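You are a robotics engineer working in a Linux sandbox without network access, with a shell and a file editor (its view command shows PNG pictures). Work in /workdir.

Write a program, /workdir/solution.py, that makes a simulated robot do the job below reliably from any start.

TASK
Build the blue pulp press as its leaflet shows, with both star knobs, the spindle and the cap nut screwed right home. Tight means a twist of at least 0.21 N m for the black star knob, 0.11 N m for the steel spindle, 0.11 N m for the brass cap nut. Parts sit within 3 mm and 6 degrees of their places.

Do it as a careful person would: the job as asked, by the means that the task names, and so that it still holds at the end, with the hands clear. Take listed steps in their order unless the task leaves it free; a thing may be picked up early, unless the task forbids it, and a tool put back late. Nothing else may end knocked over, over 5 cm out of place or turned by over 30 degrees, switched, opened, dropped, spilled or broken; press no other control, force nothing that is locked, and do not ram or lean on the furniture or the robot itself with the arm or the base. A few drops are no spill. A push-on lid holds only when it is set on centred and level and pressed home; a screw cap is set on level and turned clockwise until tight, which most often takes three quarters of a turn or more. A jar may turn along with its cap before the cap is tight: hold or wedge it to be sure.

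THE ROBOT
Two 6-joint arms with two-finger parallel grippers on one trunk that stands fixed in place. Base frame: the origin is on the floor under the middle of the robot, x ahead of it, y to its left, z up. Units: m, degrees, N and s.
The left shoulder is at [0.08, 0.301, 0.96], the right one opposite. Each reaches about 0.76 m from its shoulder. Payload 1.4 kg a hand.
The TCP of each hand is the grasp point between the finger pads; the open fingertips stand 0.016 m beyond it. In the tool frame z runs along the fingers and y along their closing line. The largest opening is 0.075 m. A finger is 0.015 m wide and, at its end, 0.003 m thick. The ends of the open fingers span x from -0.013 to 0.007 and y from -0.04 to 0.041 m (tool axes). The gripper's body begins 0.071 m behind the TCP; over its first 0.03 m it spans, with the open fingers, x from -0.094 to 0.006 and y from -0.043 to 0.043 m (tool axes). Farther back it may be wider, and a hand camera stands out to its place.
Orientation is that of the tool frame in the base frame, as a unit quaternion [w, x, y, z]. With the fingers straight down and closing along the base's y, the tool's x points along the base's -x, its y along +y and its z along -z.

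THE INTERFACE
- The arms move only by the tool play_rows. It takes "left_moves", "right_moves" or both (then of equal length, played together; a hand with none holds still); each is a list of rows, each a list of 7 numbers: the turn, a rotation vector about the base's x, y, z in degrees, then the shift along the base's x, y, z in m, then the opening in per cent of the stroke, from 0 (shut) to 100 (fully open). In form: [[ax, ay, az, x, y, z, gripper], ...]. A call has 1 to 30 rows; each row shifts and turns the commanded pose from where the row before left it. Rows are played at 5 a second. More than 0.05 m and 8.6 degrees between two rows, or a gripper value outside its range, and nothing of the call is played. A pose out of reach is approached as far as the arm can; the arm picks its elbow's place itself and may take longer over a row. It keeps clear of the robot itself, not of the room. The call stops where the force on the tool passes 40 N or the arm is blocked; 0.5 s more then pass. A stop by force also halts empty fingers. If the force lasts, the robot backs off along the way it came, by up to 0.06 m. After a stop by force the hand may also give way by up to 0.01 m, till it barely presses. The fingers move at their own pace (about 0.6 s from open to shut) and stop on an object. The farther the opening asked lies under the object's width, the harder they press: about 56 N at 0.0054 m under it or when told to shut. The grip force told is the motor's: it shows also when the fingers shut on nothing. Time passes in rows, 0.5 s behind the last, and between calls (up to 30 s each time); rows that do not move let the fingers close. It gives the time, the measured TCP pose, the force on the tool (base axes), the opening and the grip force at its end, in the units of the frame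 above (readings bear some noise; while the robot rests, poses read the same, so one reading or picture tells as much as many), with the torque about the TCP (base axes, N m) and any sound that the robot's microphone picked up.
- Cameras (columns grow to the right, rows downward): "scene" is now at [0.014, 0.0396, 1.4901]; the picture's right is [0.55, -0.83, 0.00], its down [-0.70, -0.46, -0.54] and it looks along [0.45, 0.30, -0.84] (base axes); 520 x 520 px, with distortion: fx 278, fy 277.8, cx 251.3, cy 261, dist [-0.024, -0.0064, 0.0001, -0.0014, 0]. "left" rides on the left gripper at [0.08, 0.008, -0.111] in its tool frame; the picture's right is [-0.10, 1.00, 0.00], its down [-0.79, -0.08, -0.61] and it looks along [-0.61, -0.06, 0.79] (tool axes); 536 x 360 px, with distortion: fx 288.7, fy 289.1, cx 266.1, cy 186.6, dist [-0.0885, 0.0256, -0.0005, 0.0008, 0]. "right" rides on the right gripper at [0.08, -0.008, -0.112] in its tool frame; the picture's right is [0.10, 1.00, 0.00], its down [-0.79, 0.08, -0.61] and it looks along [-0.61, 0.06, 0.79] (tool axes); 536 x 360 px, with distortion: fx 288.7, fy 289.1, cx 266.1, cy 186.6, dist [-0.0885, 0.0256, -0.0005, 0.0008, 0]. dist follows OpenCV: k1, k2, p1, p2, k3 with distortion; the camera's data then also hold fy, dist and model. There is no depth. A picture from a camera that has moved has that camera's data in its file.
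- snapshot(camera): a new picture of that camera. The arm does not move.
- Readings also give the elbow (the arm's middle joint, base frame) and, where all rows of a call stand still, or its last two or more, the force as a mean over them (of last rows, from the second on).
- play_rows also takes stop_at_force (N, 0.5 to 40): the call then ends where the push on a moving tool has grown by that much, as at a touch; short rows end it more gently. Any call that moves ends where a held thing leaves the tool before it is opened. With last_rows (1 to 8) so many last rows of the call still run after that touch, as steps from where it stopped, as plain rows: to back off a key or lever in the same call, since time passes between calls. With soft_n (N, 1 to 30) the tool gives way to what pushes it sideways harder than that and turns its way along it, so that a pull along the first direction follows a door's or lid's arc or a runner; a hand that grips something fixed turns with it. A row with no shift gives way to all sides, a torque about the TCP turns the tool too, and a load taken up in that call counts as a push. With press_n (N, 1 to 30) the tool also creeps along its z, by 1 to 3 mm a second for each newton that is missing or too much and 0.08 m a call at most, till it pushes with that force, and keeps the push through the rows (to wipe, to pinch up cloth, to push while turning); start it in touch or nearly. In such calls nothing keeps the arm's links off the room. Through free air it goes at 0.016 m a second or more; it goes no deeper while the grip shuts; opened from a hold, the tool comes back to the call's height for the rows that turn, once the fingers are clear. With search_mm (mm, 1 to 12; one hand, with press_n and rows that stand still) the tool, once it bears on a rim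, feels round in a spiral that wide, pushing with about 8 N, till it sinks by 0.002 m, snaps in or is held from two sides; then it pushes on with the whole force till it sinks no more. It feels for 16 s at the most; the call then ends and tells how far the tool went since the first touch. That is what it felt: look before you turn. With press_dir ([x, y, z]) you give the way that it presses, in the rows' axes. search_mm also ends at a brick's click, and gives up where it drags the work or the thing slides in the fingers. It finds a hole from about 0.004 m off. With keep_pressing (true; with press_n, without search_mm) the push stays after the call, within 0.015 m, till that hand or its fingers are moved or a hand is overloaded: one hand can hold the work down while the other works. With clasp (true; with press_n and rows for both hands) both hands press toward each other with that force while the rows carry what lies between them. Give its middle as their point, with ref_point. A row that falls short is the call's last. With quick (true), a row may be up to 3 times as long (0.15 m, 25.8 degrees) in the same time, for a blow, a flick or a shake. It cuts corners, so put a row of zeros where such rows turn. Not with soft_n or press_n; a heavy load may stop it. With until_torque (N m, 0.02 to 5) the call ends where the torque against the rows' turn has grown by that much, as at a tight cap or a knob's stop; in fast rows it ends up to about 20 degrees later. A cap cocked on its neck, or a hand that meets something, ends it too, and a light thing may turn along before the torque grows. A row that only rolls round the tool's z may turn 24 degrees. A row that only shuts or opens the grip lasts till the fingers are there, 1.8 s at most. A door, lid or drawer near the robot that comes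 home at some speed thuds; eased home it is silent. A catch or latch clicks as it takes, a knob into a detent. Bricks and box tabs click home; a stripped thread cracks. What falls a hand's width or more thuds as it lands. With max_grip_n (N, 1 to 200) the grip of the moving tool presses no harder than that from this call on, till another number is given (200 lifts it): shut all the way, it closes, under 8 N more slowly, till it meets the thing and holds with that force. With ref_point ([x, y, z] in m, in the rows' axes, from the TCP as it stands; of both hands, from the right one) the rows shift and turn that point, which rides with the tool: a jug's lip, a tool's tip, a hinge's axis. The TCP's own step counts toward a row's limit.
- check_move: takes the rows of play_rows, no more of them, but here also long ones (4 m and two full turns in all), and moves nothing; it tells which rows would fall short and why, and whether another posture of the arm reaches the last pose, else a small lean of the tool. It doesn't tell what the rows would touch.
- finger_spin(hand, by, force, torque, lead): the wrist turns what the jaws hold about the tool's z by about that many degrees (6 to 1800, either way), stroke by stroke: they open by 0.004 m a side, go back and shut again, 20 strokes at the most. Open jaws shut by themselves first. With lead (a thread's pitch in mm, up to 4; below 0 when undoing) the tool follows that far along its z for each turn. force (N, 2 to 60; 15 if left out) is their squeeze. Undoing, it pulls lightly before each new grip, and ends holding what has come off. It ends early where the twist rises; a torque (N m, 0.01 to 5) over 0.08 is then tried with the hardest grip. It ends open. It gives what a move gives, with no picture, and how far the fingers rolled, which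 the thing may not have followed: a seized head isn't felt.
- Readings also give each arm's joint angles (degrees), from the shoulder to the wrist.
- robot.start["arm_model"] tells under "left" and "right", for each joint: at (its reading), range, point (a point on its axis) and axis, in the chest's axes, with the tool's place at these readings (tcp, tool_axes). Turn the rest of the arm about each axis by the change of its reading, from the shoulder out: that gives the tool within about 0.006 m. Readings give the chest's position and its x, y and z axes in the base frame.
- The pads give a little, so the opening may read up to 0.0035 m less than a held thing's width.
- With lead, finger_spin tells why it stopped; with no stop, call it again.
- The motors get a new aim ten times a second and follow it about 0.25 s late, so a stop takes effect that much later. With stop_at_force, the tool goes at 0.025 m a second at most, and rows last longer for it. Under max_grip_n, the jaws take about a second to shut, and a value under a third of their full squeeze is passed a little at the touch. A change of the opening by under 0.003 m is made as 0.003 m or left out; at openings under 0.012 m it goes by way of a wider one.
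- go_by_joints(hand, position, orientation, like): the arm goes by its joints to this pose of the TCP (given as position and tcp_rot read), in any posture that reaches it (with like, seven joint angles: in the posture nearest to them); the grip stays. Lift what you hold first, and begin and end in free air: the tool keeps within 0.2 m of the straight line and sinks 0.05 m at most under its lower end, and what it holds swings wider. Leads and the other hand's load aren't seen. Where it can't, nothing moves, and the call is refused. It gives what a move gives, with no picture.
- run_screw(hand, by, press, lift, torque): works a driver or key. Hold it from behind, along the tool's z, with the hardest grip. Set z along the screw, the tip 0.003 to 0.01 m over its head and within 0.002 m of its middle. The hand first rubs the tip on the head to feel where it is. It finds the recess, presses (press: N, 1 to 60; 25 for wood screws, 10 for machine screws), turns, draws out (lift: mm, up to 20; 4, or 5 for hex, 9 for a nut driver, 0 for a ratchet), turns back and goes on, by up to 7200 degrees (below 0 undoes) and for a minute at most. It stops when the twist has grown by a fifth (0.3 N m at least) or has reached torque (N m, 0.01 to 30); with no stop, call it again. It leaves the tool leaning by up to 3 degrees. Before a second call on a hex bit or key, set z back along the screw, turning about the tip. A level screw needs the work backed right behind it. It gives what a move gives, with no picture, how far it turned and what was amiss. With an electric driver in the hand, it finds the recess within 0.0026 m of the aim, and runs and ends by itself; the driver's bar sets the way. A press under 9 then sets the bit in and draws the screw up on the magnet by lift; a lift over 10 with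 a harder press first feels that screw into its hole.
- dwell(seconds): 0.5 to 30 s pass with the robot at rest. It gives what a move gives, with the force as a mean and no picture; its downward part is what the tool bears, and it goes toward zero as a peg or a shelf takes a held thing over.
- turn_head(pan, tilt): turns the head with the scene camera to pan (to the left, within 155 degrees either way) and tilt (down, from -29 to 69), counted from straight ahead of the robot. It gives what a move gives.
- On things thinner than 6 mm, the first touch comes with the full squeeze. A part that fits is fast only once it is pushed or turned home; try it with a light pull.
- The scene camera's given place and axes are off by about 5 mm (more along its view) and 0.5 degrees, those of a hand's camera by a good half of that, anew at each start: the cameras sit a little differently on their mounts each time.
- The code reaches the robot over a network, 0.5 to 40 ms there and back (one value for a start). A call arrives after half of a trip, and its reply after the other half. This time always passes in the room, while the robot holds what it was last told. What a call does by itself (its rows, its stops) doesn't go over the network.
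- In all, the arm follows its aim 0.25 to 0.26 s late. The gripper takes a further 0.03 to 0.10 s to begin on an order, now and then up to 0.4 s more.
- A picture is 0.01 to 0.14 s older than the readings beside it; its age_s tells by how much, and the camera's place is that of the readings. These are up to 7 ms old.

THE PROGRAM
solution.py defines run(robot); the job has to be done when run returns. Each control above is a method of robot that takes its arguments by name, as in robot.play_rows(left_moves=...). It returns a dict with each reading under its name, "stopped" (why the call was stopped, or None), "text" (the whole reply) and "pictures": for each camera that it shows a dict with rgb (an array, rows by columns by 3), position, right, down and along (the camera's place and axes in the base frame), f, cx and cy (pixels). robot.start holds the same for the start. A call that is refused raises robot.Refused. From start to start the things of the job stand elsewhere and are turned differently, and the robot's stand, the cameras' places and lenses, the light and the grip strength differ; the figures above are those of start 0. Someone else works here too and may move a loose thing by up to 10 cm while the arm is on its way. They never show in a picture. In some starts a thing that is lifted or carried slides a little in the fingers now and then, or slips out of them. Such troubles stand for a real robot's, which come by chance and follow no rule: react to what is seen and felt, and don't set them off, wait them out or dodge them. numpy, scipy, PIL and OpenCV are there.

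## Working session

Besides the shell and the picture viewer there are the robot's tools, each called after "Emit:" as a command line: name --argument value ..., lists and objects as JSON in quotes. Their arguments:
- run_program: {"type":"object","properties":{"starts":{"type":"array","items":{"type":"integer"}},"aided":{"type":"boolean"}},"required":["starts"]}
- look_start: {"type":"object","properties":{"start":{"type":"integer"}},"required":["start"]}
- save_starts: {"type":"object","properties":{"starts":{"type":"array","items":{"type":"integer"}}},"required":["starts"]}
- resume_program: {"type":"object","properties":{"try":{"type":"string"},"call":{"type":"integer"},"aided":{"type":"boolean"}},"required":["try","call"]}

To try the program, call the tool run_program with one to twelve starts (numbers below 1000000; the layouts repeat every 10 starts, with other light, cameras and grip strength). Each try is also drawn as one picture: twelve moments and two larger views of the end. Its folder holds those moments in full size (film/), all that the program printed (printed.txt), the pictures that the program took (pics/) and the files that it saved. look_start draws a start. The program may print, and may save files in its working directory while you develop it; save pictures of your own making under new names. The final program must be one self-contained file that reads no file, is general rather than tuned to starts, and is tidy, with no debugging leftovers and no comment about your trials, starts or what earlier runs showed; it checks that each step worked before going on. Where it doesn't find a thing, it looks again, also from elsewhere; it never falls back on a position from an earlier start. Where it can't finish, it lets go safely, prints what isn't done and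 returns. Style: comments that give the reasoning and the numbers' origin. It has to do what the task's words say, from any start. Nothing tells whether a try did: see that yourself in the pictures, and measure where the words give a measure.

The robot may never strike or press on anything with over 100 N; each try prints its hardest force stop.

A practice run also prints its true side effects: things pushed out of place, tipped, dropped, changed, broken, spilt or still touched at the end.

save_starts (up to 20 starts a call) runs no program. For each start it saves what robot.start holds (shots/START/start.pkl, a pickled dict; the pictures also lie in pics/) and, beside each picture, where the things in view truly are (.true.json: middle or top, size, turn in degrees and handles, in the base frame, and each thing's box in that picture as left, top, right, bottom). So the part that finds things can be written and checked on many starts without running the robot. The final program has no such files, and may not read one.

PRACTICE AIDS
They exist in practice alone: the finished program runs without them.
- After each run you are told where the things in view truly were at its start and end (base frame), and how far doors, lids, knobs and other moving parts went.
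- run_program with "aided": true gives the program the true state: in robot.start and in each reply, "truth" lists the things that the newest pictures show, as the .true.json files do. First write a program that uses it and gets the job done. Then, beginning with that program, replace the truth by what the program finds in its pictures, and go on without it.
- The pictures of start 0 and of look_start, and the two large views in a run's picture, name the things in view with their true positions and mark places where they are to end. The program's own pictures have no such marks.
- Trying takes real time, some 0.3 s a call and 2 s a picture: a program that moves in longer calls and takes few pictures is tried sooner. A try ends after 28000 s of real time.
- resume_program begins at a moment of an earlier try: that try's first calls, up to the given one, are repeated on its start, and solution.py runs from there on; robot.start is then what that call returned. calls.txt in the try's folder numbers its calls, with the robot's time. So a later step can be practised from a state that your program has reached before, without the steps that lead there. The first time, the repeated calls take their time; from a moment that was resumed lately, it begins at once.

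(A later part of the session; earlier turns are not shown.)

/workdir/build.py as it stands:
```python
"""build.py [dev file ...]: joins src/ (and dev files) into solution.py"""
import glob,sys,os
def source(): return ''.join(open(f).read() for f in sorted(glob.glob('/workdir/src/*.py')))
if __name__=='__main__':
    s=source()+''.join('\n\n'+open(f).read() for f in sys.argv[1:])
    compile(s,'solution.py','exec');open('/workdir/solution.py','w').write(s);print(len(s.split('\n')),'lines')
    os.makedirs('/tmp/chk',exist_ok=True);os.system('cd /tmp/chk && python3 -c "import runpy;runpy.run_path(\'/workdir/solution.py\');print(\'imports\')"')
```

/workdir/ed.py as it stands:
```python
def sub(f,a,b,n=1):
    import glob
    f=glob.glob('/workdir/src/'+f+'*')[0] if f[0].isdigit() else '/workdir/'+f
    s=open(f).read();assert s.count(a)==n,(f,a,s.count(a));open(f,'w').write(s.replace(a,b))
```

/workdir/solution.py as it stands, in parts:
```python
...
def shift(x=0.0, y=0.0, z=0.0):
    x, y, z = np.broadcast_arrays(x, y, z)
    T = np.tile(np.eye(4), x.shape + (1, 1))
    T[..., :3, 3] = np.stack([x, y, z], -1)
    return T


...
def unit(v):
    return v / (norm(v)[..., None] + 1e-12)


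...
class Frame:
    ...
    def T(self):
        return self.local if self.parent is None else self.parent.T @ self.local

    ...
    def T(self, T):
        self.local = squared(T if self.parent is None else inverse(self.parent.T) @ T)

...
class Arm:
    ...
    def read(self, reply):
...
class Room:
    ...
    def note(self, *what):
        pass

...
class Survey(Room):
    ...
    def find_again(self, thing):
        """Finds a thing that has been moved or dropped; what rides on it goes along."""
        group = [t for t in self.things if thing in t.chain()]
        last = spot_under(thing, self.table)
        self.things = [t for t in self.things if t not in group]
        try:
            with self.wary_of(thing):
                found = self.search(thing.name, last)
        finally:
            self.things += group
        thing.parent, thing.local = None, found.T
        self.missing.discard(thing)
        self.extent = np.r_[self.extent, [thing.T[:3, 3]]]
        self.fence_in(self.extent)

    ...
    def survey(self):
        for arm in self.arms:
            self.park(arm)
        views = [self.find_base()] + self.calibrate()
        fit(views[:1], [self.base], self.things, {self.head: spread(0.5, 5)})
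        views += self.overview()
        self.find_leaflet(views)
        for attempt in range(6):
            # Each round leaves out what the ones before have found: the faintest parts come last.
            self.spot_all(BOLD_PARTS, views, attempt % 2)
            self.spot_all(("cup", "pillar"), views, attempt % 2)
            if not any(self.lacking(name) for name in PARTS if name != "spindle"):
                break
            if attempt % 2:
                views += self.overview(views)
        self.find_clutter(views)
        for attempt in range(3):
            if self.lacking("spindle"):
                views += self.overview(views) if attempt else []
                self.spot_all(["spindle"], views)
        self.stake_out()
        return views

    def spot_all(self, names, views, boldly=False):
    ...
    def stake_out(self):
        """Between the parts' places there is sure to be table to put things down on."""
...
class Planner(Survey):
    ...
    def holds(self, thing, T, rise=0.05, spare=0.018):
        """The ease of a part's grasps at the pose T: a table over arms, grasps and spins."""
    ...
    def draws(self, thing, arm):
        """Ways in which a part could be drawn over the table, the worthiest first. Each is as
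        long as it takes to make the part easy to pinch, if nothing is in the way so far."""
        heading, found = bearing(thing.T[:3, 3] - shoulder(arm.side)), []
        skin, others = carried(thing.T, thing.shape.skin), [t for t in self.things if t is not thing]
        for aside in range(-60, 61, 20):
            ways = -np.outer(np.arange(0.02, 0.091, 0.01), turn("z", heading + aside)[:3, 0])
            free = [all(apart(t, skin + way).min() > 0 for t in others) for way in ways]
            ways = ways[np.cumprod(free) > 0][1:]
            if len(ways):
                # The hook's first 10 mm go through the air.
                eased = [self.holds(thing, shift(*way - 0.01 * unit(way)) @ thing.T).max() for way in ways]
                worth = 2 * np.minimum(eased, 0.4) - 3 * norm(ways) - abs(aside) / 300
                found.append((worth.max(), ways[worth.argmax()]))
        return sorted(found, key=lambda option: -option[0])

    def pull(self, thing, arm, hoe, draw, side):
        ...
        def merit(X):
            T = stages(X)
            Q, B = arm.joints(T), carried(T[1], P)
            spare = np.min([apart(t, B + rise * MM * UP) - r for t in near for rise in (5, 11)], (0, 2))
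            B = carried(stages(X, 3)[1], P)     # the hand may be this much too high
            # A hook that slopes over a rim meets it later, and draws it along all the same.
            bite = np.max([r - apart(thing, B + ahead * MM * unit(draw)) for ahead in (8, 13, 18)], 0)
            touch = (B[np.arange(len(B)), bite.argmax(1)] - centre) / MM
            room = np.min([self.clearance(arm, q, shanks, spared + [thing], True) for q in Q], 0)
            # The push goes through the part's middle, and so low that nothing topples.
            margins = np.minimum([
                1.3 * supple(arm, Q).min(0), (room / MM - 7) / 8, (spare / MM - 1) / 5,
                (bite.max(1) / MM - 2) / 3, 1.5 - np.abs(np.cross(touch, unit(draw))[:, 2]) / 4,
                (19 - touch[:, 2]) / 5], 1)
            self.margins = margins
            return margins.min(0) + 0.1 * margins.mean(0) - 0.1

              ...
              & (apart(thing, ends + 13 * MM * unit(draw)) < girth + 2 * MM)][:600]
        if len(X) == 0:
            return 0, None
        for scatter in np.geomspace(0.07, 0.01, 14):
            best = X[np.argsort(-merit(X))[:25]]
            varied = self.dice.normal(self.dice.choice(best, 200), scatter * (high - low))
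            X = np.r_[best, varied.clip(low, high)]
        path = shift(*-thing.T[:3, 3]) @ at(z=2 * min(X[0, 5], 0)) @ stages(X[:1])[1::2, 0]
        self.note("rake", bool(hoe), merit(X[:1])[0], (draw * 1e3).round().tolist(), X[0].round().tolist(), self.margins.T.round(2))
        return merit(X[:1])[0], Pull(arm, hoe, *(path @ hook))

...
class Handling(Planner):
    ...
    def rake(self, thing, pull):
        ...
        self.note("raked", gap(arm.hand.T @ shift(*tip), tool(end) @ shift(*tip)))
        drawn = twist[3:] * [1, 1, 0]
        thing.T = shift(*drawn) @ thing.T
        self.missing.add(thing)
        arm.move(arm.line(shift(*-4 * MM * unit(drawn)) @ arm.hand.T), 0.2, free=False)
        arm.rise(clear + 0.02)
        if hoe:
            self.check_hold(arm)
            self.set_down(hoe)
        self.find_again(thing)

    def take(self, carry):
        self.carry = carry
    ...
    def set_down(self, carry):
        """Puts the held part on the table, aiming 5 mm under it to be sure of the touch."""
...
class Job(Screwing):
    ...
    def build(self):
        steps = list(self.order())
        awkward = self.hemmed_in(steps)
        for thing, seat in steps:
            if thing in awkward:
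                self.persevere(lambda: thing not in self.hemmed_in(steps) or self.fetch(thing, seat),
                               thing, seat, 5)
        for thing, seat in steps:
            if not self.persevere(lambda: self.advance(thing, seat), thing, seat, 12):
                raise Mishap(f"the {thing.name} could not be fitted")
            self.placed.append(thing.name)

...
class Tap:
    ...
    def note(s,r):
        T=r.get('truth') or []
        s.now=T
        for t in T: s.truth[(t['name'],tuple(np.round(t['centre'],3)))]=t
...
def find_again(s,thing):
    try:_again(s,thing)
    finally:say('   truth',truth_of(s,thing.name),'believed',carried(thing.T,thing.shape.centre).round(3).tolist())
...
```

```bash
cd /workdir; cat src/30_kinematics.py src/40_vision.py; cat lint.py; cat ed.py; cat rk11.py
```

```text
# ----------------------------------------------------------------------- the arms' build
# From robot.start["arm_model"]. Of the seven joints that are read, the third never moves;
# the other six are: swing, shoulder, elbow, and the wrist's pitch, yaw and roll.
# `side` is 1 for the left arm and -1 for the right, its mirror image.

SIDES = {"left": 1, "right": -1}
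LOWEST = np.array([-148, -88, 2, -88, 2, -118.0])
HIGHEST = np.array([173, 118, 175, 88, 178, 118.0])
UPPER_ARM, FOREARM, WRIST = 0.264, np.hypot(0.245, 0.06), 0.074
CROOK = np.degrees(np.arctan2(0.06, 0.245))     # the elbow's reading with the arm straight
TOOL = shift(0.044, 0, 0.1663)                  # the TCP, from where yaw and roll axes meet
STIFFNESS = np.radians([80, 80, 80, 10, 10, 10])    # N m a degree, from force against lag
DOWN = turn("y", 180)                           # fingers down, camera towards -x
WIDEST = 0.075


def shoulder(side):
    return np.array([0.06, 0.3 * side, 0.96])


def links(side, q):
    """The frames that follow the six joints. Each link lies along its frame's z."""
    q = np.moveaxis(q, -1, 0)
    swing = shift(*shoulder(side)) @ turn("z", -side * q[0])
    upper = swing @ shift(0.02) @ turn("y", q[1])
    fore = upper @ shift(z=UPPER_ARM) @ turn("y", q[2] - CROOK)
    pitch = fore @ shift(z=FOREARM) @ turn("y", q[3] + CROOK)
    yaw = pitch @ shift(z=WRIST) @ turn("x", -side * (q[4] - 90))
    return swing, upper, fore, pitch, yaw, yaw @ turn("z", -side * q[5])


def tool_pose(side, q):
    return links(side, q)[5] @ TOOL


def jacobian(side, q, point=None):
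    """The tool's twist (at `point`, else at the TCP) for one degree of each joint."""
    frames = links(side, q)
    point = (frames[5] @ TOOL)[:3, 3] if point is None else point
    columns = []
    for T, axis, sign in zip(frames, (2, 1, 1, 1, 0, 2), (-side, 1, 1, 1, -side, -side)):
        w = sign * T[:3, axis]
        columns.append(np.r_[w, np.radians(np.cross(w, point - T[:3, 3]))])
    return np.array(columns).T


def joints_for(side, T):
    """Joint angles for a tool pose, elbow up. Out of reach, the arm comes out straight."""
    x, z = T[..., :3, 0], T[..., :3, 2]
    wrist = (T @ inverse(TOOL))[..., :3, 3] - shoulder(side)
    swing = turn("z", bearing(wrist))
    out, across = swing[..., :3, 0], swing[..., :3, 1]
    pitch = np.arctan2((z * out).sum(-1), z[..., 2]) % (2 * np.pi)
    a = norm(wrist[..., :2]) - 0.02 - WRIST * np.sin(pitch)
    b = wrist[..., 2] - WRIST * np.cos(pitch)
    bend = np.arccos(np.clip((a * a + b * b - UPPER_ARM ** 2 - FOREARM ** 2)
                             / (2 * UPPER_ARM * FOREARM), -1, 1))
    lift = np.arctan2(a, b) - np.arctan2(FOREARM * np.sin(bend),
                                         UPPER_ARM + FOREARM * np.cos(bend))
    yaw = np.arccos(np.clip(-side * (z * across).sum(-1), -1, 1))
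    x0 = (swing @ turn("y", np.degrees(pitch)))[..., :3, 0]
    roll = -side * np.arctan2((np.cross(x0, x) * z).sum(-1), (x0 * x).sum(-1))
    lift, bend, pitch, yaw, roll = np.degrees([lift, bend, pitch, yaw, roll])
    return np.stack([-side * bearing(wrist), lift, bend + CROOK,
                     pitch - lift - bend - CROOK, yaw, roll], -1)


def attainable(q):
    """The nearest angles that the robot is sure to accept as an aim."""
    return np.clip(q, np.maximum(LOWEST + 0.5, [-180, -180, CROOK + 6, -180, -180, -180]),
                   HIGHEST - 0.5)


def leeway(q):
    """Degrees to the nearest joint limit. An elbow within 10 degrees of straight counts as
    one, for there the robot's own solution strays, and so does a wrist near gimbal lock."""
    low = np.maximum(LOWEST, [-180, -180, CROOK + 10, -180, 15, -180])
    high = np.minimum(HIGHEST, [180, 180, 180, 180, 165, 180])
    return np.minimum(q - low, high - q).min(-1)


# The hand in its tool frame, in mm, measured in pictures. A finger is a wedge; its sections
# are (z, back edge's x, thickness), and its front face lies at x = 7.
FINGER = [(16, -6, 3), (-12, -30, 7.5), (-54, -67, 25), (-70, -80, 25)]
# The left hand's finger outlines as its camera sees them, y counted from each pad's face.
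FINGER_OUTLINES = {
    -1: [(-38, -1.1, -22.4), (-5.6, 0.6, 13.9), (5.7, 0, 16.3), (7.1, -2.2, 15.7),
         (7.1, -7.1, -11.6), (6.9, -24.8, -53.4), (7, -24.7, -61)],
    1: [(-29.8, 1, -13.6), (-5.9, 0.2, 14.9), (5.5, 0.6, 17.1), (6.8, 2.9, 16.5),
        (7.2, 7.6, -11.7), (6.5, 24, -49.2), (4.7, 25.3, -66)]}


def hand_shape(opening):
    """Fingers and rail, for what they hide."""
    solids = [Prism(-90, -66, box(-94, 8, -50, 50), seen="")]
    for sign in (-1, 1):
        for pair in zip(FINGER, FINGER[1:]):
            solids.append(Hull([(x, sign * y, z) for z, back, thick in pair
                                for x in (back - 1, 8) for y in (0, thick + 1)],
                               shift(y=sign * opening / 2)))
    return Shape(*solids)


def finger_outlines(side, opening):
    return Shape(*[Outline(np.array(line) * [1, side, 1], shift(y=sign * side * opening / 2))
                   for sign, line in FINGER_OUTLINES.items()])


def finger_balls(opening):
    balls = []
    for z in (14, 7, -1, -11, -23, -37, -51, -63):
        back, thick = (np.interp(-z, [-f[0] for f in FINGER], [f[i] for f in FINGER])
                       for i in (1, 2))
        r = max(thick / 2, 2)
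        for x in np.linspace(back + r, 7 - r, 3 if z > 5 else 4):
            balls += [(x, sign * (opening / MM / 2 + r), z, r) for sign in (-1, 1)]
    return np.array(balls) * MM


def body_balls(side):
    """Balls (x, y, z, radius) that cover the arm short of its fingers, link by link."""
    hand = [(x, y, -80, 13) for x in (-4, -24, -44, -64, -84) for y in (-34, -12, 12, 34)]
    hand += [(-44, 0, -105, 30), (-44, 0, -135, 30), (-82, 0, -97, 16),
             (87, 8 * side, -120, 19), (62, 6 * side, -123, 8), (45, 4 * side, -124, 8),
             (28, 3 * side, -125, 8), (10, 0, -125, 10)]
    upper = [(0, 0, z, 48) for z in (150, 205, 264)]
    fore = [(-58 * (1 - z / 252), 0, z, r) for z, r in (
        (0, 42), (45, 42), (90, 42), (130, 42), (165, 42), (198, 48), (226, 51), (252, 51))]
    pitch = [(0, 0, 74, 43), (-55, 0, 74, 45), (-45, 0, 30, 36)]
    return [np.array(b) * MM for b in (upper, fore, pitch, hand)]


def arm_balls(side, q, extra=np.zeros((0, 4))):
    """The arm as balls in the base frame, with `extra` ones that ride on the tool."""
    frames = links(side, q)
    upper, fore, pitch, hand = body_balls(side)
    groups = [(frames[1], upper), (frames[2], fore), (frames[3], pitch),
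              (frames[5] @ TOOL, np.r_[hand, extra])]
    return (np.concatenate([carried(T, b[:, :3]) for T, b in groups], -2),
            np.concatenate([b[:, 3] for _, b in groups]))


# The robot's own trunk: the beam, the housings of both shoulders and the post of its head.
TRUNK = Thing("trunk", Shape(
    Prism(700, 905, box(-70, 155, -430, 430), seen=""),
    *[Tube(900, 1010, 55, at=at(60, y), seen="") for y in (-300, 300)],
    Tube(900, 1450, 45, at=at(-30), seen="")), np.eye(4))


# --------------------------------------------------------------------------- pictures

class View:
    """A picture, the frame of its camera, and the hands and arms that stood in its way."""

    def __init__(self, picture, camera, hands, balls):
        self.rgb, self.camera, self.hands, self.balls = picture["rgb"], camera, hands, balls
        self.focal = np.array([picture["f"], picture["fy"]])
        self.middle = np.array([picture["cx"], picture["cy"]])
        self.lens = picture["dist"]
        self.size = np.array(self.rgb.shape[1::-1])
        self.slope = slopes(self.rgb)

    @property
    def eye(self):
        return self.camera.T[:3, 3]

    def project(self, P):
        """Pixels of points; those behind the camera or far aside land outside the picture."""
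        C = carried(inverse(self.camera.T), P)
        xy = C[..., :2] / np.maximum(C[..., 2:], 1e-6)
        x, y, rr = xy[..., 0], xy[..., 1], np.square(xy).sum(-1)
        k1, k2, p1, p2, k3 = self.lens
        bent = (xy * (1 + rr * (k1 + rr * (k2 + rr * k3)))[..., None]
                + np.stack([2 * p1 * x * y + p2 * (rr + 2 * x * x),
                            2 * p2 * x * y + p1 * (rr + 2 * y * y)], -1))
        return np.where((rr < 2.2)[..., None], bent * self.focal + self.middle, -99.0)

    def inside(self, uv):
        return ((uv > 3) & (uv < self.size - 4)).all(-1)

    def shows(self, P, things):
        """Which of the points are in the picture with nothing in front of them."""
        shown = self.inside(self.project(P))
        shown[shown] = in_sight(P[shown], self.eye, self.hands + list(things), self.balls)
        return shown

    def edges(self, thing, things):
        """A thing's visible edge points, their pixels, the normals there, and how much each
        counts: samples that lie within 3 px of each other tell nothing new."""
        T = thing.T
        P, tangent = thing.shape.edges(carried(inverse(T), self.eye))
        P, tangent = carried(T, P), tangent @ T[:3, :3].T
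        shown = self.shows(P, things)
        P, tangent = P[shown], tangent[shown]
        uv = self.project(P)
        along = (self.project(P + 0.1 * EDGE_STEP * tangent) - uv) * 10
        return P, uv, unit(along)[:, ::-1] * [-1, 1], np.minimum(norm(along) / 3, 1)

    def contrast(self, uv, normal):
        """The colour's slope across and along the expected edges."""
        gx, gy = (sampled(g, uv) for g in self.slope)
        nx, ny = normal[..., :1], normal[..., 1:]
        return norm(gx * nx + gy * ny), norm(gx * ny - gy * nx)

    def match(self, uv, normal, reach):
        """Offset to the best edge within `reach` px along each normal, and its clearness."""
        offsets = np.arange(-reach, reach + 0.01, 0.5)
        a, b = self.contrast(uv[:, None] + offsets[:, None] * normal[:, None], normal[:, None])
        peak = np.zeros(a.shape, bool)
        peak[:, 1:-1] = (a[:, 1:-1] > a[:, :-2]) & (a[:, 1:-1] >= a[:, 2:])
        merit = (peak & (a > 1.5 * b)) * np.minimum(a, CLEAR_EDGE)
        merit = merit * np.exp(-2 * (offsets / reach) ** 2)
        i, j = np.arange(len(uv)), merit.argmax(1).clip(1, len(offsets) - 2)
        before, top, after = a[i, j - 1], a[i, j], a[i, j + 1]
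        summit = 0.25 * (before - after) / np.minimum(before - 2 * top + after, -1e-9)
        found = merit[i, j] > 0
        return (np.where(found, offsets[j] + summit, 0),
                found * np.clip((top - FAINT_EDGE) / (CLEAR_EDGE - FAINT_EDGE), 0, 1))


# Slopes as a share of the local brightness for each px: the cameras' grain stays under the
# first figure, and the outline of a white part on the white table reaches about half the second.
FAINT_EDGE, CLEAR_EDGE = 0.02, 0.09


def slopes(rgb):
    smooth = cv2.GaussianBlur(rgb.astype(np.float32), (0, 0), 0.7)
    level = cv2.GaussianBlur(smooth.mean(2), (0, 0), 3)[..., None] + 30
    return [cv2.Scharr(smooth, -1, *d) / (32 * level) for d in ((1, 0), (0, 1))]


def sampled(image, uv):
    """An image's values at a table of pixels."""
    return cv2.remap(image, uv.astype(np.float32), None, cv2.INTER_LINEAR)


def in_sight(P, eye, things, balls):
    clear = (passing(P, eye, balls[:, :3]) > balls[:, 3]).all(1)
    for thing in things:
        clear[clear] = ~thing.hides(P[clear], eye)
    return clear


def spread(turns=(0, 0, 0), shifts=(0, 0, 0)):
    """How far a frame may be off: one column of twist for each unit of its prior."""
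    return np.diag(np.r_[np.broadcast_to(turns, 3), np.broadcast_to(shifts, 3) * MM])


def fit(views, subjects, things, freedom, reaches=(8, 8, 5, 5, 3, 3, 2, 2)):
    """Moves the frames in `freedom` till the subjects' edges lie on those of the pictures.

    `things` may hide them. Returns the share of each subject's edges that was found, the
    length of edge in view (in samples), and each frame's remaining covariance.
    """
    ends = np.cumsum([A.shape[1] for A in freedom.values()])
    blocks = {frame: slice(end - A.shape[1], end)
              for (frame, A), end in zip(freedom.items(), ends)}
    state = np.zeros(ends[-1])
    for reach in reaches:
        rows, offsets, weights = [np.zeros((0, len(state)))], [[]], [[]]
        found, in_view = dict.fromkeys(subjects, 0), dict.fromkeys(subjects, 1e-9)
        for view, thing in itertools.product(views, subjects):
            P, uv, normal, share = view.edges(thing, things)
            if len(P) == 0:
                continue
            offset, clear = view.match(uv, normal, reach)
            found[thing] += share @ ((np.abs(offset) < 1) * np.minimum(4 * clear, 1))
            in_view[thing] += share.sum()
            pull = np.stack([((view.project(P + 1e-5 * e) - uv) * normal).sum(1) / 1e-5
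                             for e in np.eye(3)], 1)
            J = np.zeros((len(P), len(state)))
            for sign, chain in ((1, thing.chain()), (-1, view.camera.chain())):
                for frame in (f for f in chain if f in freedom):
                    lever = np.radians(np.cross(P - frame.T[:3, 3], pull))
                    J[:, blocks[frame]] += sign * np.c_[lever, pull] @ freedom[frame]
            rows.append(J), offsets.append(offset), weights.append(share * clear)
        J, offset, weight = map(np.concatenate, (rows, offsets, weights))
        step = np.zeros(len(state))
        for _ in range(4):
            w = weight / (1 + ((offset - J @ step) / (reach / 4)) ** 2)
            information = J.T @ (J * w[:, None]) + np.eye(len(state))
            step = np.linalg.solve(information, J.T @ (w * offset) - state)
        state += step
        changes = {f: inverse(f.T) @ nudged(f.T, A @ step[blocks[f]]) for f, A in freedom.items()}
        for frame, change in changes.items():
            frame.local = squared(frame.local @ change)
    doubt = np.linalg.inv(information)
    return ({t: found[t] / in_view[t] for t in subjects}, in_view,
            {f: A @ doubt[blocks[f], blocks[f]] @ A.T for f, A in freedom.items()})


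def hunt(views, subjects, things, frame, twists):
    """Gives `frame` the one of many small twists that lays most edges on the pictures'. The
    largest has to gain 8 clear samples, so that grain alone moves nothing."""
    motions = nudged(frame.T, twists) @ inverse(frame.T)
    size = norm(twists / np.diag(spread(1, 1))) ** 2
    merit = -4 * CLEAR_EDGE * size / size.max()
    for view in views:
        riding = frame in view.camera.chain()
        for thing in subjects:
            P, _, normal, share = view.edges(thing, things)
            every = max(1, len(P) // 120)
            if len(P):
                uv = view.project(carried(inverse(motions) if riding else motions, P[::every]))
                a, b = view.contrast(uv, normal[None, ::every])
                merit += every * np.clip(a - b, 0, CLEAR_EDGE / 2) @ share[::every]
    frame.T = nudged(frame.T, twists[merit.argmax()])


def twist_grid(*directions):
    """All sums of multiples: each direction is (twist, how many times either way)."""
    counts = grid(*[np.arange(-n, n + 1) for _, n in directions])
    return sum(np.outer(c, twist) for c, (twist, _) in zip(counts, directions))


def turning(axis, degrees, about=np.zeros(3)):
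    """A small turn as a twist; `about` is its centre, from the frame's origin."""
    return degrees * np.r_[axis, np.radians(np.cross(about, axis))]


def sliding(axis, mm):
    return np.r_[0, 0, 0, np.asarray(axis) * mm * MM]
"""names that are used but never defined, and functions that are never used"""
import ast,builtins,sys,collections
src=open(sys.argv[1] if len(sys.argv)>1 else 'solution.py').read();t=ast.parse(src)
defd=set(dir(builtins));use=collections.Counter();fn=set()
for n in ast.walk(t):
    if isinstance(n,(ast.FunctionDef,ast.ClassDef)):defd.add(n.name);fn.add(n.name)
    if isinstance(n,ast.arg):defd.add(n.arg)
    if isinstance(n,ast.alias):defd.add((n.asname or n.name).split('.')[0])
    if isinstance(n,ast.ExceptHandler) and n.name:defd.add(n.name)
    if isinstance(n,ast.Name):
        if isinstance(n.ctx,ast.Store):defd.add(n.id);fn.add(n.id)
        else:use[n.id]+=1
    if isinstance(n,ast.Attribute) and isinstance(n.ctx,ast.Load):use[n.attr]+=1
names={n.id for n in ast.walk(t) if isinstance(n,ast.Name) and isinstance(n.ctx,ast.Load)}
print('undefined',names-defd);print('unused',sorted(f for f in fn if not use[f] and not f.startswith('_')))
def sub(f,a,b,n=1):
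    import glob
    f=glob.glob('/workdir/src/'+f+'*')[0] if f[0].isdigit() else '/workdir/'+f
    s=open(f).read();assert s.count(a)==n,(f,a,s.count(a));open(f,'w').write(s.replace(a,b))
from off import *
import solution as S
S.Room.note=lambda s,*a:print('  ',*[round(x,2) if isinstance(x,float) else x for x in a])
for run,name in [a.split(':') for a in sys.argv[1:]]:
    s=load(f'runs/{run}/log.pkl')['s'];s.missing=set();t=s.named(name)[0];t0=time.time()
    p=s.plan_rake(t);print(run,name,'cpu',round(time.time()-t0))
    if p:print(bool(p.hoe),p.hoe and (p.hoe.thing.T[:3,3],grasps('pillar')[0].index(p.hoe.grasp) if 0 else 180-lean(p.hoe.grasp.unspun)),(p.start[:3,3]*1e3).round(),((p.end-p.start)[:3,3]*1e3).round())
```

```bash
cd /workdir; cat src/45_search.py; cat mock.py
```

```text
# ------------------------------------------------------------ finding things on the table

# Ranges of brightness, warmth (log red over blue) and greenness, with the table as white.
MATERIALS = {
    "blue": ((0.15, 0.6), (-1.1, -0.4), (-0.05, 0.22)),
    "wood": ((0.4, 1.05), (0.35, 0.95), (-0.02, 0.14)),
    "brass": ((0.3, 1.3), (0.45, 2.5), (0.14, 0.8)),
    "red": ((0.15, 0.55), (0.6, 1.7), (-0.8, -0.22)),
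    "black": ((-1, 0.35), (-0.25, 0.25), (-0.12, 0.18)),
    "steel": ((0.2, 2), (-0.25, 0.25), (-0.06, 0.22)),
    "white": ((0.55, 1.5), (-0.12, 0.12), (-0.06, 0.06)),
}
MADE_OF = dict(base="blue", yoke="blue", holder="wood", ram="wood", nut="brass", wheel="red",
               knob="black", cup="white", disc="white", dish="steel", basket="steel",
               pillar="steel", spindle="steel")


def tints(view, centre):
    """A picture's brightness, warmth and greenness against the table round `centre`."""
    x, y = grid(*[np.linspace(-0.3, 0.3, 40)] * 2)
    P = centre + np.c_[x, y, 0 * x]
    smooth = cv2.GaussianBlur(view.rgb.astype(np.float32), (0, 0), 0.8)
    uv = view.project(P[view.shows(P, [])])
    seen = sampled(smooth, uv[None])[0] if len(uv) > 50 else smooth.reshape(-1, 3)
    seen = seen[np.argsort(seen.sum(1))]
    rgb = smooth / np.median(seen[int(0.55 * len(seen)):int(0.9 * len(seen))], 0)
    r, g, b = np.log(rgb + 0.02).transpose(2, 0, 1)
    return np.dstack([rgb.mean(2), r - b, g - (r + b) / 2])


def likeness(tint, material):
    """1 inside a material's ranges, fading to 0 just outside."""
    low, high = np.array(MATERIALS[material], np.float32).T
    return np.clip(1 - (np.maximum(low - tint, tint - high) / [0.08, 0.1, 0.04]).max(-1), 0, 1)


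def innards(shape):
    """Points well inside a shape: from any side they show its colour."""
    low, high = shape.skin.min(0), shape.skin.max(0)
    P = np.random.default_rng(0).uniform(low, high, (4000, 3))
    depth = -shape.distance(P)
    return P[depth > min(0.5 * depth.max(), 3 * MM)][:40]


def unblocked(view, known, table):
    """Where a picture shows neither the robot itself nor things that are known."""
    u, v = grid(*[np.arange(1.5, n, 4) for n in view.size])
    lens = np.c_[np.diag(view.focal), view.middle]
    xy = cv2.undistortPoints(np.c_[u, v][:, None], np.r_[lens, [[0, 0, 1]]], view.lens)[:, 0]
    rays = unit(np.c_[xy, np.ones(len(xy))]) @ view.camera.T[:3, :3].T
    far = (view.eye[2] - table) / np.maximum(-rays[:, 2:], 0.2)
    clear = in_sight(view.eye + rays * far, view.eye, view.hands + list(known), view.balls)
    clear = np.float32(clear.reshape(len(set(u)), -1).T)
    return cv2.resize(cv2.erode(clear, np.ones((3, 3)), borderValue=0), tuple(view.size))


class Chart:
    """Pictures laid on level planes over the table and averaged. An edge or a colour stays
    sharp only on the plane at its own height, so a shape can be slid over all of them."""

    CELL = 2 * MM

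    def __init__(self, views, origin, size, known=()):
        self.views, self.origin = views, origin
        self.cells = (np.array(size) / (4 * self.CELL)).astype(int) * 4
        self.tints = [tints(v, origin[:3, 3]) for v in views]
        self.open = [unblocked(v, known, origin[2, 3]) for v in views]
        self.layers = {}

    def place(self, i, j, z=0.0):
        """The pose of cell (i, j), which counts along the origin's x and y."""
        middle = (self.cells - 1) / 2
        return self.origin @ shift((i - middle[0]) * self.CELL, (j - middle[1]) * self.CELL, z)

    def laid(self, z):
        """For each picture, its pixels on the plane at height z and how much they count."""
        i, j = np.meshgrid(*[np.arange(1.5, n, 4) for n in self.cells], indexing="ij")
        P = self.place(i, j, z)[..., :3, 3]
        for view, clear in zip(self.views, self.open):
            uv = view.project(P).astype(np.float32)
            sight = view.eye - P
            detail = view.focal[0] * MM * np.sqrt(np.abs(sight[..., 2]) / norm(sight) ** 3)
            weight = cv2.erode(np.float32(sampled(clear, uv) * np.minimum(detail, 0.8)),
                               np.ones((3, 3)))
            yield [cv2.resize(a, tuple(self.cells[::-1])) for a in (uv, weight)]

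    def layer(self, z, cue):
        """The mean over the pictures of a cue on the plane at z mm."""
        if (z, cue) not in self.layers:
            total, weights = 0, 0.05
            for view, tint, (uv, weight) in zip(self.views, self.tints, self.laid(z * MM)):
                if cue == "edges":
                    # Complex numbers, their angle twice that of the edge's normal.
                    gy, gx = slopes(sampled(view.rgb, uv))
                    xx, yy, xy = (cv2.GaussianBlur((a * b).sum(2), (0, 0), 0.7)
                                  for a, b in ((gx, gx), (gy, gy), (gx, gy)))
                    value = (xx - yy + 2j * xy) / (xx + yy + (2 * FAINT_EDGE) ** 2)
                elif cue == "glints":
                    # Bare steel is full of small lights and darks; shadows are smooth.
                    busy = np.minimum(np.hypot(*map(norm, view.slope)) / CLEAR_EDGE, 1)
                    bare = cv2.erode(np.float32(likeness(tint, "steel")), np.ones((3, 3)))
                    value = sampled(cv2.GaussianBlur(busy * bare, (0, 0), 1), uv)
                elif cue == "vivid":
                    value = np.float32(norm(sampled(tint, uv)[..., 1:] - [0, 0.05]) > 0.4)
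                else:
                    value = likeness(sampled(tint, uv), cue)
                total, weights = total + value * weight, weights + weight
            self.layers[z, cue] = (np.complex64 if cue == "edges" else np.float32)(total / weights)
        return self.layers[z, cue]

    def slide(self, cue, P, factors=1):
        """For each cell, the mean of a cue at points P from it, each times its factor."""
        total, step = np.zeros(self.cells, np.complex64), 4 if cue == "edges" else 8
        for p, factor in zip(P, np.complex64(factors * np.ones(len(P)))):
            layer = self.layer(step * int(round(p[2] / MM / step)), cue)
            d = np.rint(p[:2] / self.CELL).astype(int).clip(-self.cells, self.cells)
            here, there = (tuple(map(slice, np.maximum(e, 0), self.cells + np.minimum(e, 0)))
                           for e in (-d, d))
            total[here] += layer[there] * factor
        return total.real / len(P)

    def candidates(self, name, rest, yaws, count):
        """The likeliest poses of a part that rests as in `rest`, turned by one of the yaws."""
        shape = SHAPES[name]
        above = carried(inverse(rest), carried(rest, shape.centre) + [0, 0, 1])
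        P, tangent = shape.edges(above)
        keep = ~shape.hides(P, above) & (np.abs(tangent @ rest[2, :3]) < 0.4)
        every = 1 + keep.sum() // 100
        P, tangent, inner = P[keep][::every], tangent[keep][::every], innards(shape)
        a = np.linspace(0, 2 * np.pi, 30, endpoint=False)
        round_it = shape.centre + np.c_[0 * a, 30 * np.sin(a), 58 * np.cos(a)] * MM
        merit = []
        for T in turn("z", np.array(yaws, float)) @ rest:
            if name == "spindle":
                # It mirrors the table and is too small to show an outline from afar.
                merit.append(self.slide("glints", carried(T, inner))
                             - self.slide("glints", carried(T, round_it)))
            else:
                factors = -np.exp(-2j * np.radians(bearing(tangent @ T[:3, :3].T)))
                hue = self.slide(MADE_OF[name], carried(T, inner[:12]))
                merit.append(self.slide("edges", carried(T, P), factors) * np.minimum(hue / 0.6, 1))
        best, yaw, found = np.max(merit, 0), np.array(yaws)[np.argmax(merit, 0)], []
        while len(found) < count and best.max() > 0.03:
            i, j = np.unravel_index(best.argmax(), best.shape)
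            found.append(self.place(i, j) @ turn("z", yaw[i, j]) @ rest)
            cv2.circle(best, (int(j), int(i)), int(0.6 * shape.radius / self.CELL), 0, -1)
        return found

    def colour_share(self, thing, things):
        """How much of a thing has its material's colour, where it is in sight."""
        P, shares = carried(thing.T, innards(thing.shape)), [[0]]
        for view, tint in zip(self.views, self.tints):
            uv = view.project(P[view.shows(P, things)])
            if len(uv):
                shares.append(likeness(sampled(tint, uv[None])[0], MADE_OF[thing.name]))
        return np.concatenate(shares).mean()


# The spindle mirrors the table, so that its outline alone is too faint to go by. These weights
# were fitted to pictures of it and of its look-alikes. Each row is for 100 samples of a region;
# the columns are for being in sight at all, vivid colour, fine detail, a tint unlike that of
# the surroundings, and slopes along and across the axis (for edges: their normal).
SPINDLE_WEIGHTS = np.float32([[-3.3, 0.0, 2.5, 3.1, 4.1, 0.0],      # thread
                              [-0.1, -1.8, 0.2, 2.8, 0.0, -1.3],    # collar
                              [-1.0, -1.5, 1.0, 3.3, 0.0, 2.2],     # shaft and tip
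                              [-0.6, 1.5, 0.0, -0.4, -2.7, -0.4],   # the 6 mm round it
                              [-2.0, 1.1, 4.4, -2.4, 10.9, -1.6]])  # edges


def steel_cues(view, things, table):
    """Two images: the first four cues of SPINDLE_WEIGHTS, and the products of the slopes.
    Other colourless things and the leaflet are blanked out."""
    blur = lambda image, width: cv2.GaussianBlur(np.float32(image), (0, 0), width)
    tint, level = tints(view, table), np.log(view.rgb.mean(2) + 20)
    grey = np.float32(likeness(tint, "steel"))
    bare = cv2.erode(grey, np.ones((3, 3)))
    detail = blur(np.square(blur(level, 0.8) - blur(level, 2)), 1)
    green = np.uint8(np.clip(128 + 400 * tint[..., 2], 0, 255))
    unlike = np.minimum(np.abs(np.float32(green) - cv2.medianBlur(green, 41)) / 24, 1)
    plain = [t for t in things if MADE_OF.get(t.name, "white") in ("white", "black", "steel")]
    clear, (gx, gy) = unblocked(view, plain, table[2]), view.slope
    return (np.dstack([clear, clear * (1 - grey), clear * bare * detail / (detail + 0.03 ** 2),
                       clear * bare * unlike]),
            np.dstack([clear * bare * blur((a * b).sum(2), 0.7)
                       for a, b in ((gx, gx), (gy, gy), (gx, gy))]))


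def spindle_regions(T, eye):
    """Points 1.5 mm apart on a plane through the spindle that faces the eye, and which of
    its regions is seen at each."""
    middle, eye = SHAPES["spindle"].centre, carried(inverse(T), eye)
    aside = unit(np.cross([0, 0, 1], middle - eye))
    a, b = np.mgrid[-35:36, -14:15] * 1.5 * MM
    P = middle + np.outer(a, np.cross(unit(middle - eye), aside)) + np.outer(b, aside)
    rays, region = 0.12 * unit(P - eye), np.full(len(P), -1)
    far_to_near = list(zip(SHAPES["spindle"].solids, (0, 0, 1, 2, 2)))[::1 if eye[2] > middle[2] else -1]
    for (solid, _), number in far_to_near:
        region[solid.blocks(P - rays / 2, rays, 0)] = number
    apart = cv2.distanceTransform(np.uint8(region < 0).reshape(a.shape), cv2.DIST_L2, 3).ravel()
    region[(apart > 0) & (apart < 4.5)] = 3
    return carried(T, P[region >= 0]), region[region >= 0]


def spindle_merits(view, cues, things, poses, moves):
    """A table of the evidence for the spindle at each pose, shifted by each of the moves.
    One close picture gives 6 to 18 where it is, and seldom over 4 by chance."""
    merits = np.zeros((len(poses), len(moves)))
    for merit, T in zip(merits, poses):
        spindle = Thing("spindle", SHAPES["spindle"], T)
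        P, region = spindle_regions(T, view.eye)
        shown, middle = view.shows(P, things), carried(T, spindle.shape.centre)
        if shown.any() and view.inside(view.project(middle)):
            _, edges, normals, _ = view.edges(spindle, things + [spindle])
            axis = unit(view.project(middle + MM * T[:3, 2]) - view.project(middle))
            x, y = np.float32(np.r_[np.tile(axis, (shown.sum(), 1)), normals]).T
            uv = (np.r_[view.project(P[shown]), edges]
                  + (view.project(middle + moves) - view.project(middle))[:, None])
            xx, yy, xy = sampled(cues[1], uv).transpose(2, 0, 1)
            along = np.maximum(xx * x * x + yy * y * y + 2 * xy * x * y, 0)
            slope = np.dstack([along, np.maximum(xx + yy - along, 0)])
            seen = np.dstack([sampled(cues[0], uv), slope / (slope + 0.06 ** 2)])
            weights = SPINDLE_WEIGHTS[np.r_[region[shown], np.full(len(edges), 4)]]
            merit += seen.reshape(len(moves), -1) @ weights.ravel() / 100
    return merits
"""mock.py layout...: runs the job on a kinematic stand-in (no pictures, no contacts)"""
from off import *
import solution as S, traceback
LAY=pickle.load(open('/workdir/lays.pkl','rb'))
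class Stop(Exception):pass
class Mock:
    class Refused(Exception):pass
    def __init__(s,n):
        s.start=pickle.load(open(f'/workdir/shots/{n}/start.pkl','rb'));s.r=dict(s.start,stopped=None);s.t=0;s.calls=0;s.pics=0
        s.cmd={};s.q={};s.width=0
        for k,side in SIDES.items():
            w,x,y,z=s.start[k+'_tcp_rot'];s.cmd[k]=pose(Rotation.from_quat([x,y,z,w]).as_matrix(),s.start[k+'_position']);s.q[k]=joints_for(side,s.cmd[k])
    def snapshot(s,camera): s.pics+=1;return s.start
    def go_by_joints(s,hand,position,orientation,like=None):
        w,x,y,z=orientation;s.cmd[hand]=pose(Rotation.from_quat([x,y,z,w]).as_matrix(),position);s.calls+=1;return dict(s.r)
    def play_rows(s,**k):
        s.calls+=1;s.r=dict(s.r,stopped=None)
        for nm,side in SIDES.items():
            rows=k.get(nm+'_moves') or []
            assert len(rows)<=30
            for row in rows:
                row=np.array(row);assert norm(row[:3])<=8.6 and norm(row[3:6])<=.05 and 0<=row[6]<=100
                s.cmd[nm]=nudged(s.cmd[nm],row[:6]);a=joints_for(side,s.cmd[nm])
                f=np.array([.45,.3+2.4*norm((s.cmd[nm][:3,3]-shoulder(side))[:2]),1,.8,.85,.8]);s.q[nm]=np.clip(s.q[nm],a-f,a+f);s.t+=.2
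            if rows:
                s.t+=.5;T=tool_pose(side,s.q[nm]);x,y,z,w=Rotation.from_matrix(T[:3,:3]).as_quat()
                s.r[nm+'_tcp_rot']=[w,x,y,z];s.r[nm+'_position']=T[:3,3];s.r[nm+'_grip_width']=max(row[6]*.00075,s.width)if row[6]==0 else row[6]*.00075
                s.r[nm+'_moment']=[0,0,.7 if len(rows)==3 and row[6]==0 else 0]
        return s.r
def fake_fit(views,subjects,things,freedom,*a): return {t:1 for t in subjects},{t:100 for t in subjects},{}
S.fit=fake_fit;S.hunt=lambda *a:None;S.slopes=lambda r:None
S.Survey.match_spindle=lambda s,*a:(9,s.named('spindle')[0]);S.Survey.find_again=lambda s,t:(s.missing.discard(t),print('AGAIN',t.name,end=' | '))
S.print=lambda *a:None
class J(Job):
    def note(s,kind,*a):
        if kind in os.environ.get('K','plan,staging,strokes,mishap').split(','): print(kind[:3],*[round(x,2) if isinstance(x,float) else x for x in a if not isinstance(x,(View,Thing))],end=' | ')
    def recover(s,thing,seat):
        if s.setbacks>1:raise Mishap('x') if s.setbacks<0 else Stop()
        Job.recover(s,thing,seat)
    def surround(s,arm,thing,grasp,*a): s.robot.width=grasp.width-.001;return Job.surround(s,arm,thing,grasp,*a)
    def advance(s,thing,seat):
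        if thing.name in os.environ.get('N',thing.name).split(','):
            try:return Job.advance(s,thing,seat)
            except (Mishap,Stop) as e:
                print('FAIL',thing.name,e)
                for a in s.arms:a.held=None
        thing.attach(s.base);thing.T=seat.T;return True
    def rake(s,thing,p): print('RAKE',thing.name,bool(p.hoe),(p.start[:3,3]*1e3).round(),((p.end-p.start)[:3,3]*1e3).round(),end=' | ');Job.rake(s,thing,p)
def job(n):
    R=Mock(n);s=J(R);s.base=Thing('base',SHAPES['base'],LAY[n]['base']);s.things=[s.base]+[Thing(a,SHAPES[a],T) for a,T in LAY[n]['things']];s.table=s.base.T[2,3]
    for a in s.arms:
        T=shift(*shoulder(a.side));a.stand=a.usual_stand=nudged(T,np.array([0,-1.1,0,0,0,0]))@inverse(T);a.renew();s.park(a)
    s.stake_out();return s
if __name__=='__main__':
  for n in map(int,sys.argv[1:]):
    s=job(n);t0=time.time();print('layout',n)
    try:s.build();s.finish()
    except Exception:traceback.print_exc()
    print('  t',round(s.robot.t),'calls',s.robot.calls,'pics',s.robot.pics,'cpu',round(time.time()-t0))
```

```bash
cd /workdir; cp -r src old/src_027; python3 - <<'E'
from ed import sub
sub('75','''                # The hook's first 10 mm go through the air.
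                eased = [self.holds(thing, shift(*way - 0.01 * unit(way)) @ thing.T).max() for way in ways]
''','''                # The part falls 25 mm short: the hook starts in the air, and the soft arm trails.
                ends = shift(*(ways - 0.025 * unit(ways)).T) @ thing.T
                eased = [self.holds(thing, T).max() for T in ends]
''')
sub('75','''            ways = ways[np.cumprod(free) > 0][1:]
''','''            ways = ways[np.cumprod(free) > 0][2:]
''')
sub('75','''            self.margins = margins
''','')
sub('75',''', X[0].round().tolist(), self.margins.T.round(2))''',''', X[0].round().tolist())''')
sub('90','''thing, seat, 5)''','''thing, seat, 9)''')
sub('70','''        self.missing.discard(thing)
''','')
sub('80','''            self.set_down(hoe)
        self.find_again(thing)
''','''            self.set_down(hoe)
        self.find_again(thing)
        self.missing.remove(thing)
''')
sub('70','''        self.stake_out()
        return views
''','''        self.stake_out()
        return views  # dev
''')
s=open('build.py').read()
s=s.replace('''    s=source()+''','''    s=(source() if sys.argv[1:] else clean())+''').replace('''if __name__''','''def clean():
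    s=source().replace("    def note(self, *what):\\n        pass\\n\\n","")
    return ''.join(l for l in s.splitlines(True) if not l.lstrip().startswith('self.note(') and not l.rstrip().endswith('# dev'))
if __name__''')
open('build.py','w').write(s)
E
python3 build.py; python3 lint.py; grep -c . solution.py; grep -n "note" solution.py; awk 'length>100' solution.py | wc -l; awk 'length>110' solution.py | wc -l;  awk 'length>100 {print FNR": "$0}' solution.py
```

```text
imports
2730 lines
undefined set()
unused []
2324
48
4
314:                              for s, back in self.solids for P, tangent in s.sides(carried(back, eye))]
429:     "spindle": Part(46, 29, 30, 0.8, "yoke", [at(z=-10.2)], 32.2, 1, thread=11.4, pitch=2, tight=0.11),
954:     far_to_near = list(zip(SHAPES["spindle"].solids, (0, 0, 1, 2, 2)))[::1 if eye[2] > middle[2] else -1]
1169:             moves = np.linalg.solve(Jt @ Js + np.diag((0.2 * lever) ** 2), Jt @ miss[:, None])[..., 0]
1271:         over_floor, room = np.minimum(P[:, 2] - self.table - r - [[self.floor], [LOWEST_FLOOR]], ROOMY)
1336:         T = arm.pose(ends[0] + self.dice.uniform(-0.6, 1.6, (n, 1)).clip(0, 1) * (ends[1] - ends[0]))
1368:             pace = np.clip(self.clearance(arm, Q, arm.riders()) / ROOMY, 0.3, 0.7 if arm.held else 1)
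1402:         shown[shown] = ~hand_shape(arm.opening).hides(carried(arm.mount, C[shown]), arm.mount[:3, 3])
1478:             merit *= cdist(Q * [2, 1, 1, 1, 1, 0.5], np.array(visited) * [2, 1, 1, 1, 1, 0.5]).min(1)
1503:             return offsets, stands, nudged(self.guess, spread((0, 0, 1), (10, 10, 8))[:, 2:] @ x[24:])
1508:                 weight @ gap(base @ seen, stands[i] @ tool_pose(self.arms[i].side, angles + offsets[i]))
1552:         merit = self.share_in_view(arm, cameras, P) ** 2 * (eyes - point)[:, 2] / norm(eyes - point) ** 3
1556:         merit = [merit[k] * in_sight(P, eyes[k], self.things, np.zeros((0, 4))).mean() ** 2 for k in best]
1565:         hunt(views, [board], known, board, twist_grid((sliding(back, 3), 30), (turning(UP, 0.7), 25)))
1568:         if fit(views, [board], known, {board: spread((0, 0, 1), (5, 5, 0))}, (4, 3, 2))[0][board] > 0.5:
1578:         found, in_view, _ = fit(best, [thing], known, dict.fromkeys(mounts, spread(0, 1)), (3, 2, 2))
1599:             guesses = [Thing(name, SHAPES[name], T) for T in chart.candidates(name, resting(name, tilt), yaws, 12)]
1629:         matches = [lying(np.r_[rough[:2, 3], point[2]], 3, 0.75, bearing(rough[:3, 0]) + np.arange(-8, 9, 2))]
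1657:                 if merit > best[0] and not any(overlap(thing, t) for t in self.things if t.name != "holder"):
1682:             hunt([view], known, self.things, hand, twist_grid((sliding(right, 1.2), 5), (sliding(down, 1.2), 5)))
1692:         return [self.glance(carried(self.base.T, [x, y, 0]), earlier=earlier[-6:]) for x, y in places]
1765:         P, sides = carried(self.base.T, np.c_[x, y, 0 * x]), ConvexHull(self.extent[:, :2]).equations
1776: TUMBLES = dict(cup=(84.5, 180), basket=(90,), ram=(110.5,), pillar=(90,), knob=(90, 180, 43), nut=(90,))
1842:         row[:] = grasp.worth * (SHAPES[name].distance(P).reshape(len(SPINS), -1) > balls[:, 3]).all(1)
1872:         Q = arm.joints(np.array([tools, raised(tools, rise / 2), raised(tools, rise), shift(z=rise) @ tools]))
1889:         good *= np.abs(tools[..., 2, 1]) < [[0.8 * (lean(T) > 45) if g.width == SHAFT else 0.5] for g in found]
1895:         return table * self.dice.uniform(1 - min(0.25 * self.setbacks, 0.8), 1, table.shape[:2] + (1,))
1933:             held[self.arms.index(begun.arm), [g is begun.grasp for g in found], SPINS == begun.spin] = 1
1939:             onward = [max(onward[i], *[0.6 * min(link(a, b).max(), more) for b, more in zip(tables, onward)])
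1978:         skin, others = carried(thing.T, thing.shape.skin), [t for t in self.things if t is not thing]
2002:             tips = np.concatenate([Tube.ring(girth - 2 * MM, z * MM)[0][::2] for z in (2, 7, 13, 20, 28)])
2003:             tips, shanks = np.c_[carried(held, tips), np.full(len(tips), 2 * MM)], finger_balls(2 * girth)
2011:             T[:, :3, :3] = (turn("z", outward + yaw) @ turn("y", -tilt) @ DOWN @ turn("z", roll))[:, :3, :3]
2023:             spare = np.min([apart(t, B + rise * MM * UP) - r for t in near for rise in (5, 11)], (0, 2))
2026:             bite = np.max([r - apart(thing, B + ahead * MM * unit(draw)) for ahead in (8, 13, 18)], 0)
2152:         hunt([view], near if lying else self.press() if thing.parent else [thing], self.things, arm.hand,
2163:             merit, seen = self.match_spindle([view], spot_under(thing, self.table), 4 + 2 * reach, thing.T[:3, 2])
2218:         tip, clear = carried(hoe.thing.local, FOOT) if hoe else TIP[:3, 3], top(thing) - self.table + 0.016
2230:         arm.move(arm.joints(tool(nudged(start, np.outer(np.linspace(0.1, 1, 10), twist)))), 0.2, free=False)
2285:             found = fit([view], [thing], [thing], {thing: self.slip(arm, 1.5, 2)}, (6, 4, 4, 3, 2, 2))[0]
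2405:             arm.move([arm.sunk(arm.q, -hover - depth - 2 * MM, thing.local[:3, 3])], 0.15, free=False)
2444:         """A part that rests in its seat is level; the pictures only tell where it is in its play."""
2452:         rises = [*np.arange(part.thread, -1, -2.5) * MM, np.clip(height(thing, seat), 0, part.entry * MM)]
2479: LIGHT_GRIP, FIRM_GRIP = 15, 45      # N; the first slips at about 0.2 N m and so can't strip a thread
2501:             return middle + bearing((inverse(seat.T) @ arm.hand.T @ inverse(grasp.tool(middle)))[:3, 0])
2517:                     arm.move(path(np.linspace(start, end, len(spins)), pitch), 1.2, False, 2, DOWNWARD)
2519:                     aim -= np.clip((limit + 0.05 - max(arm.twist, 0)) / WIND_UP, 2, 4 if resisted else 8)
2591:                 self.persevere(lambda: thing not in self.hemmed_in(steps) or self.fetch(thing, seat),
```

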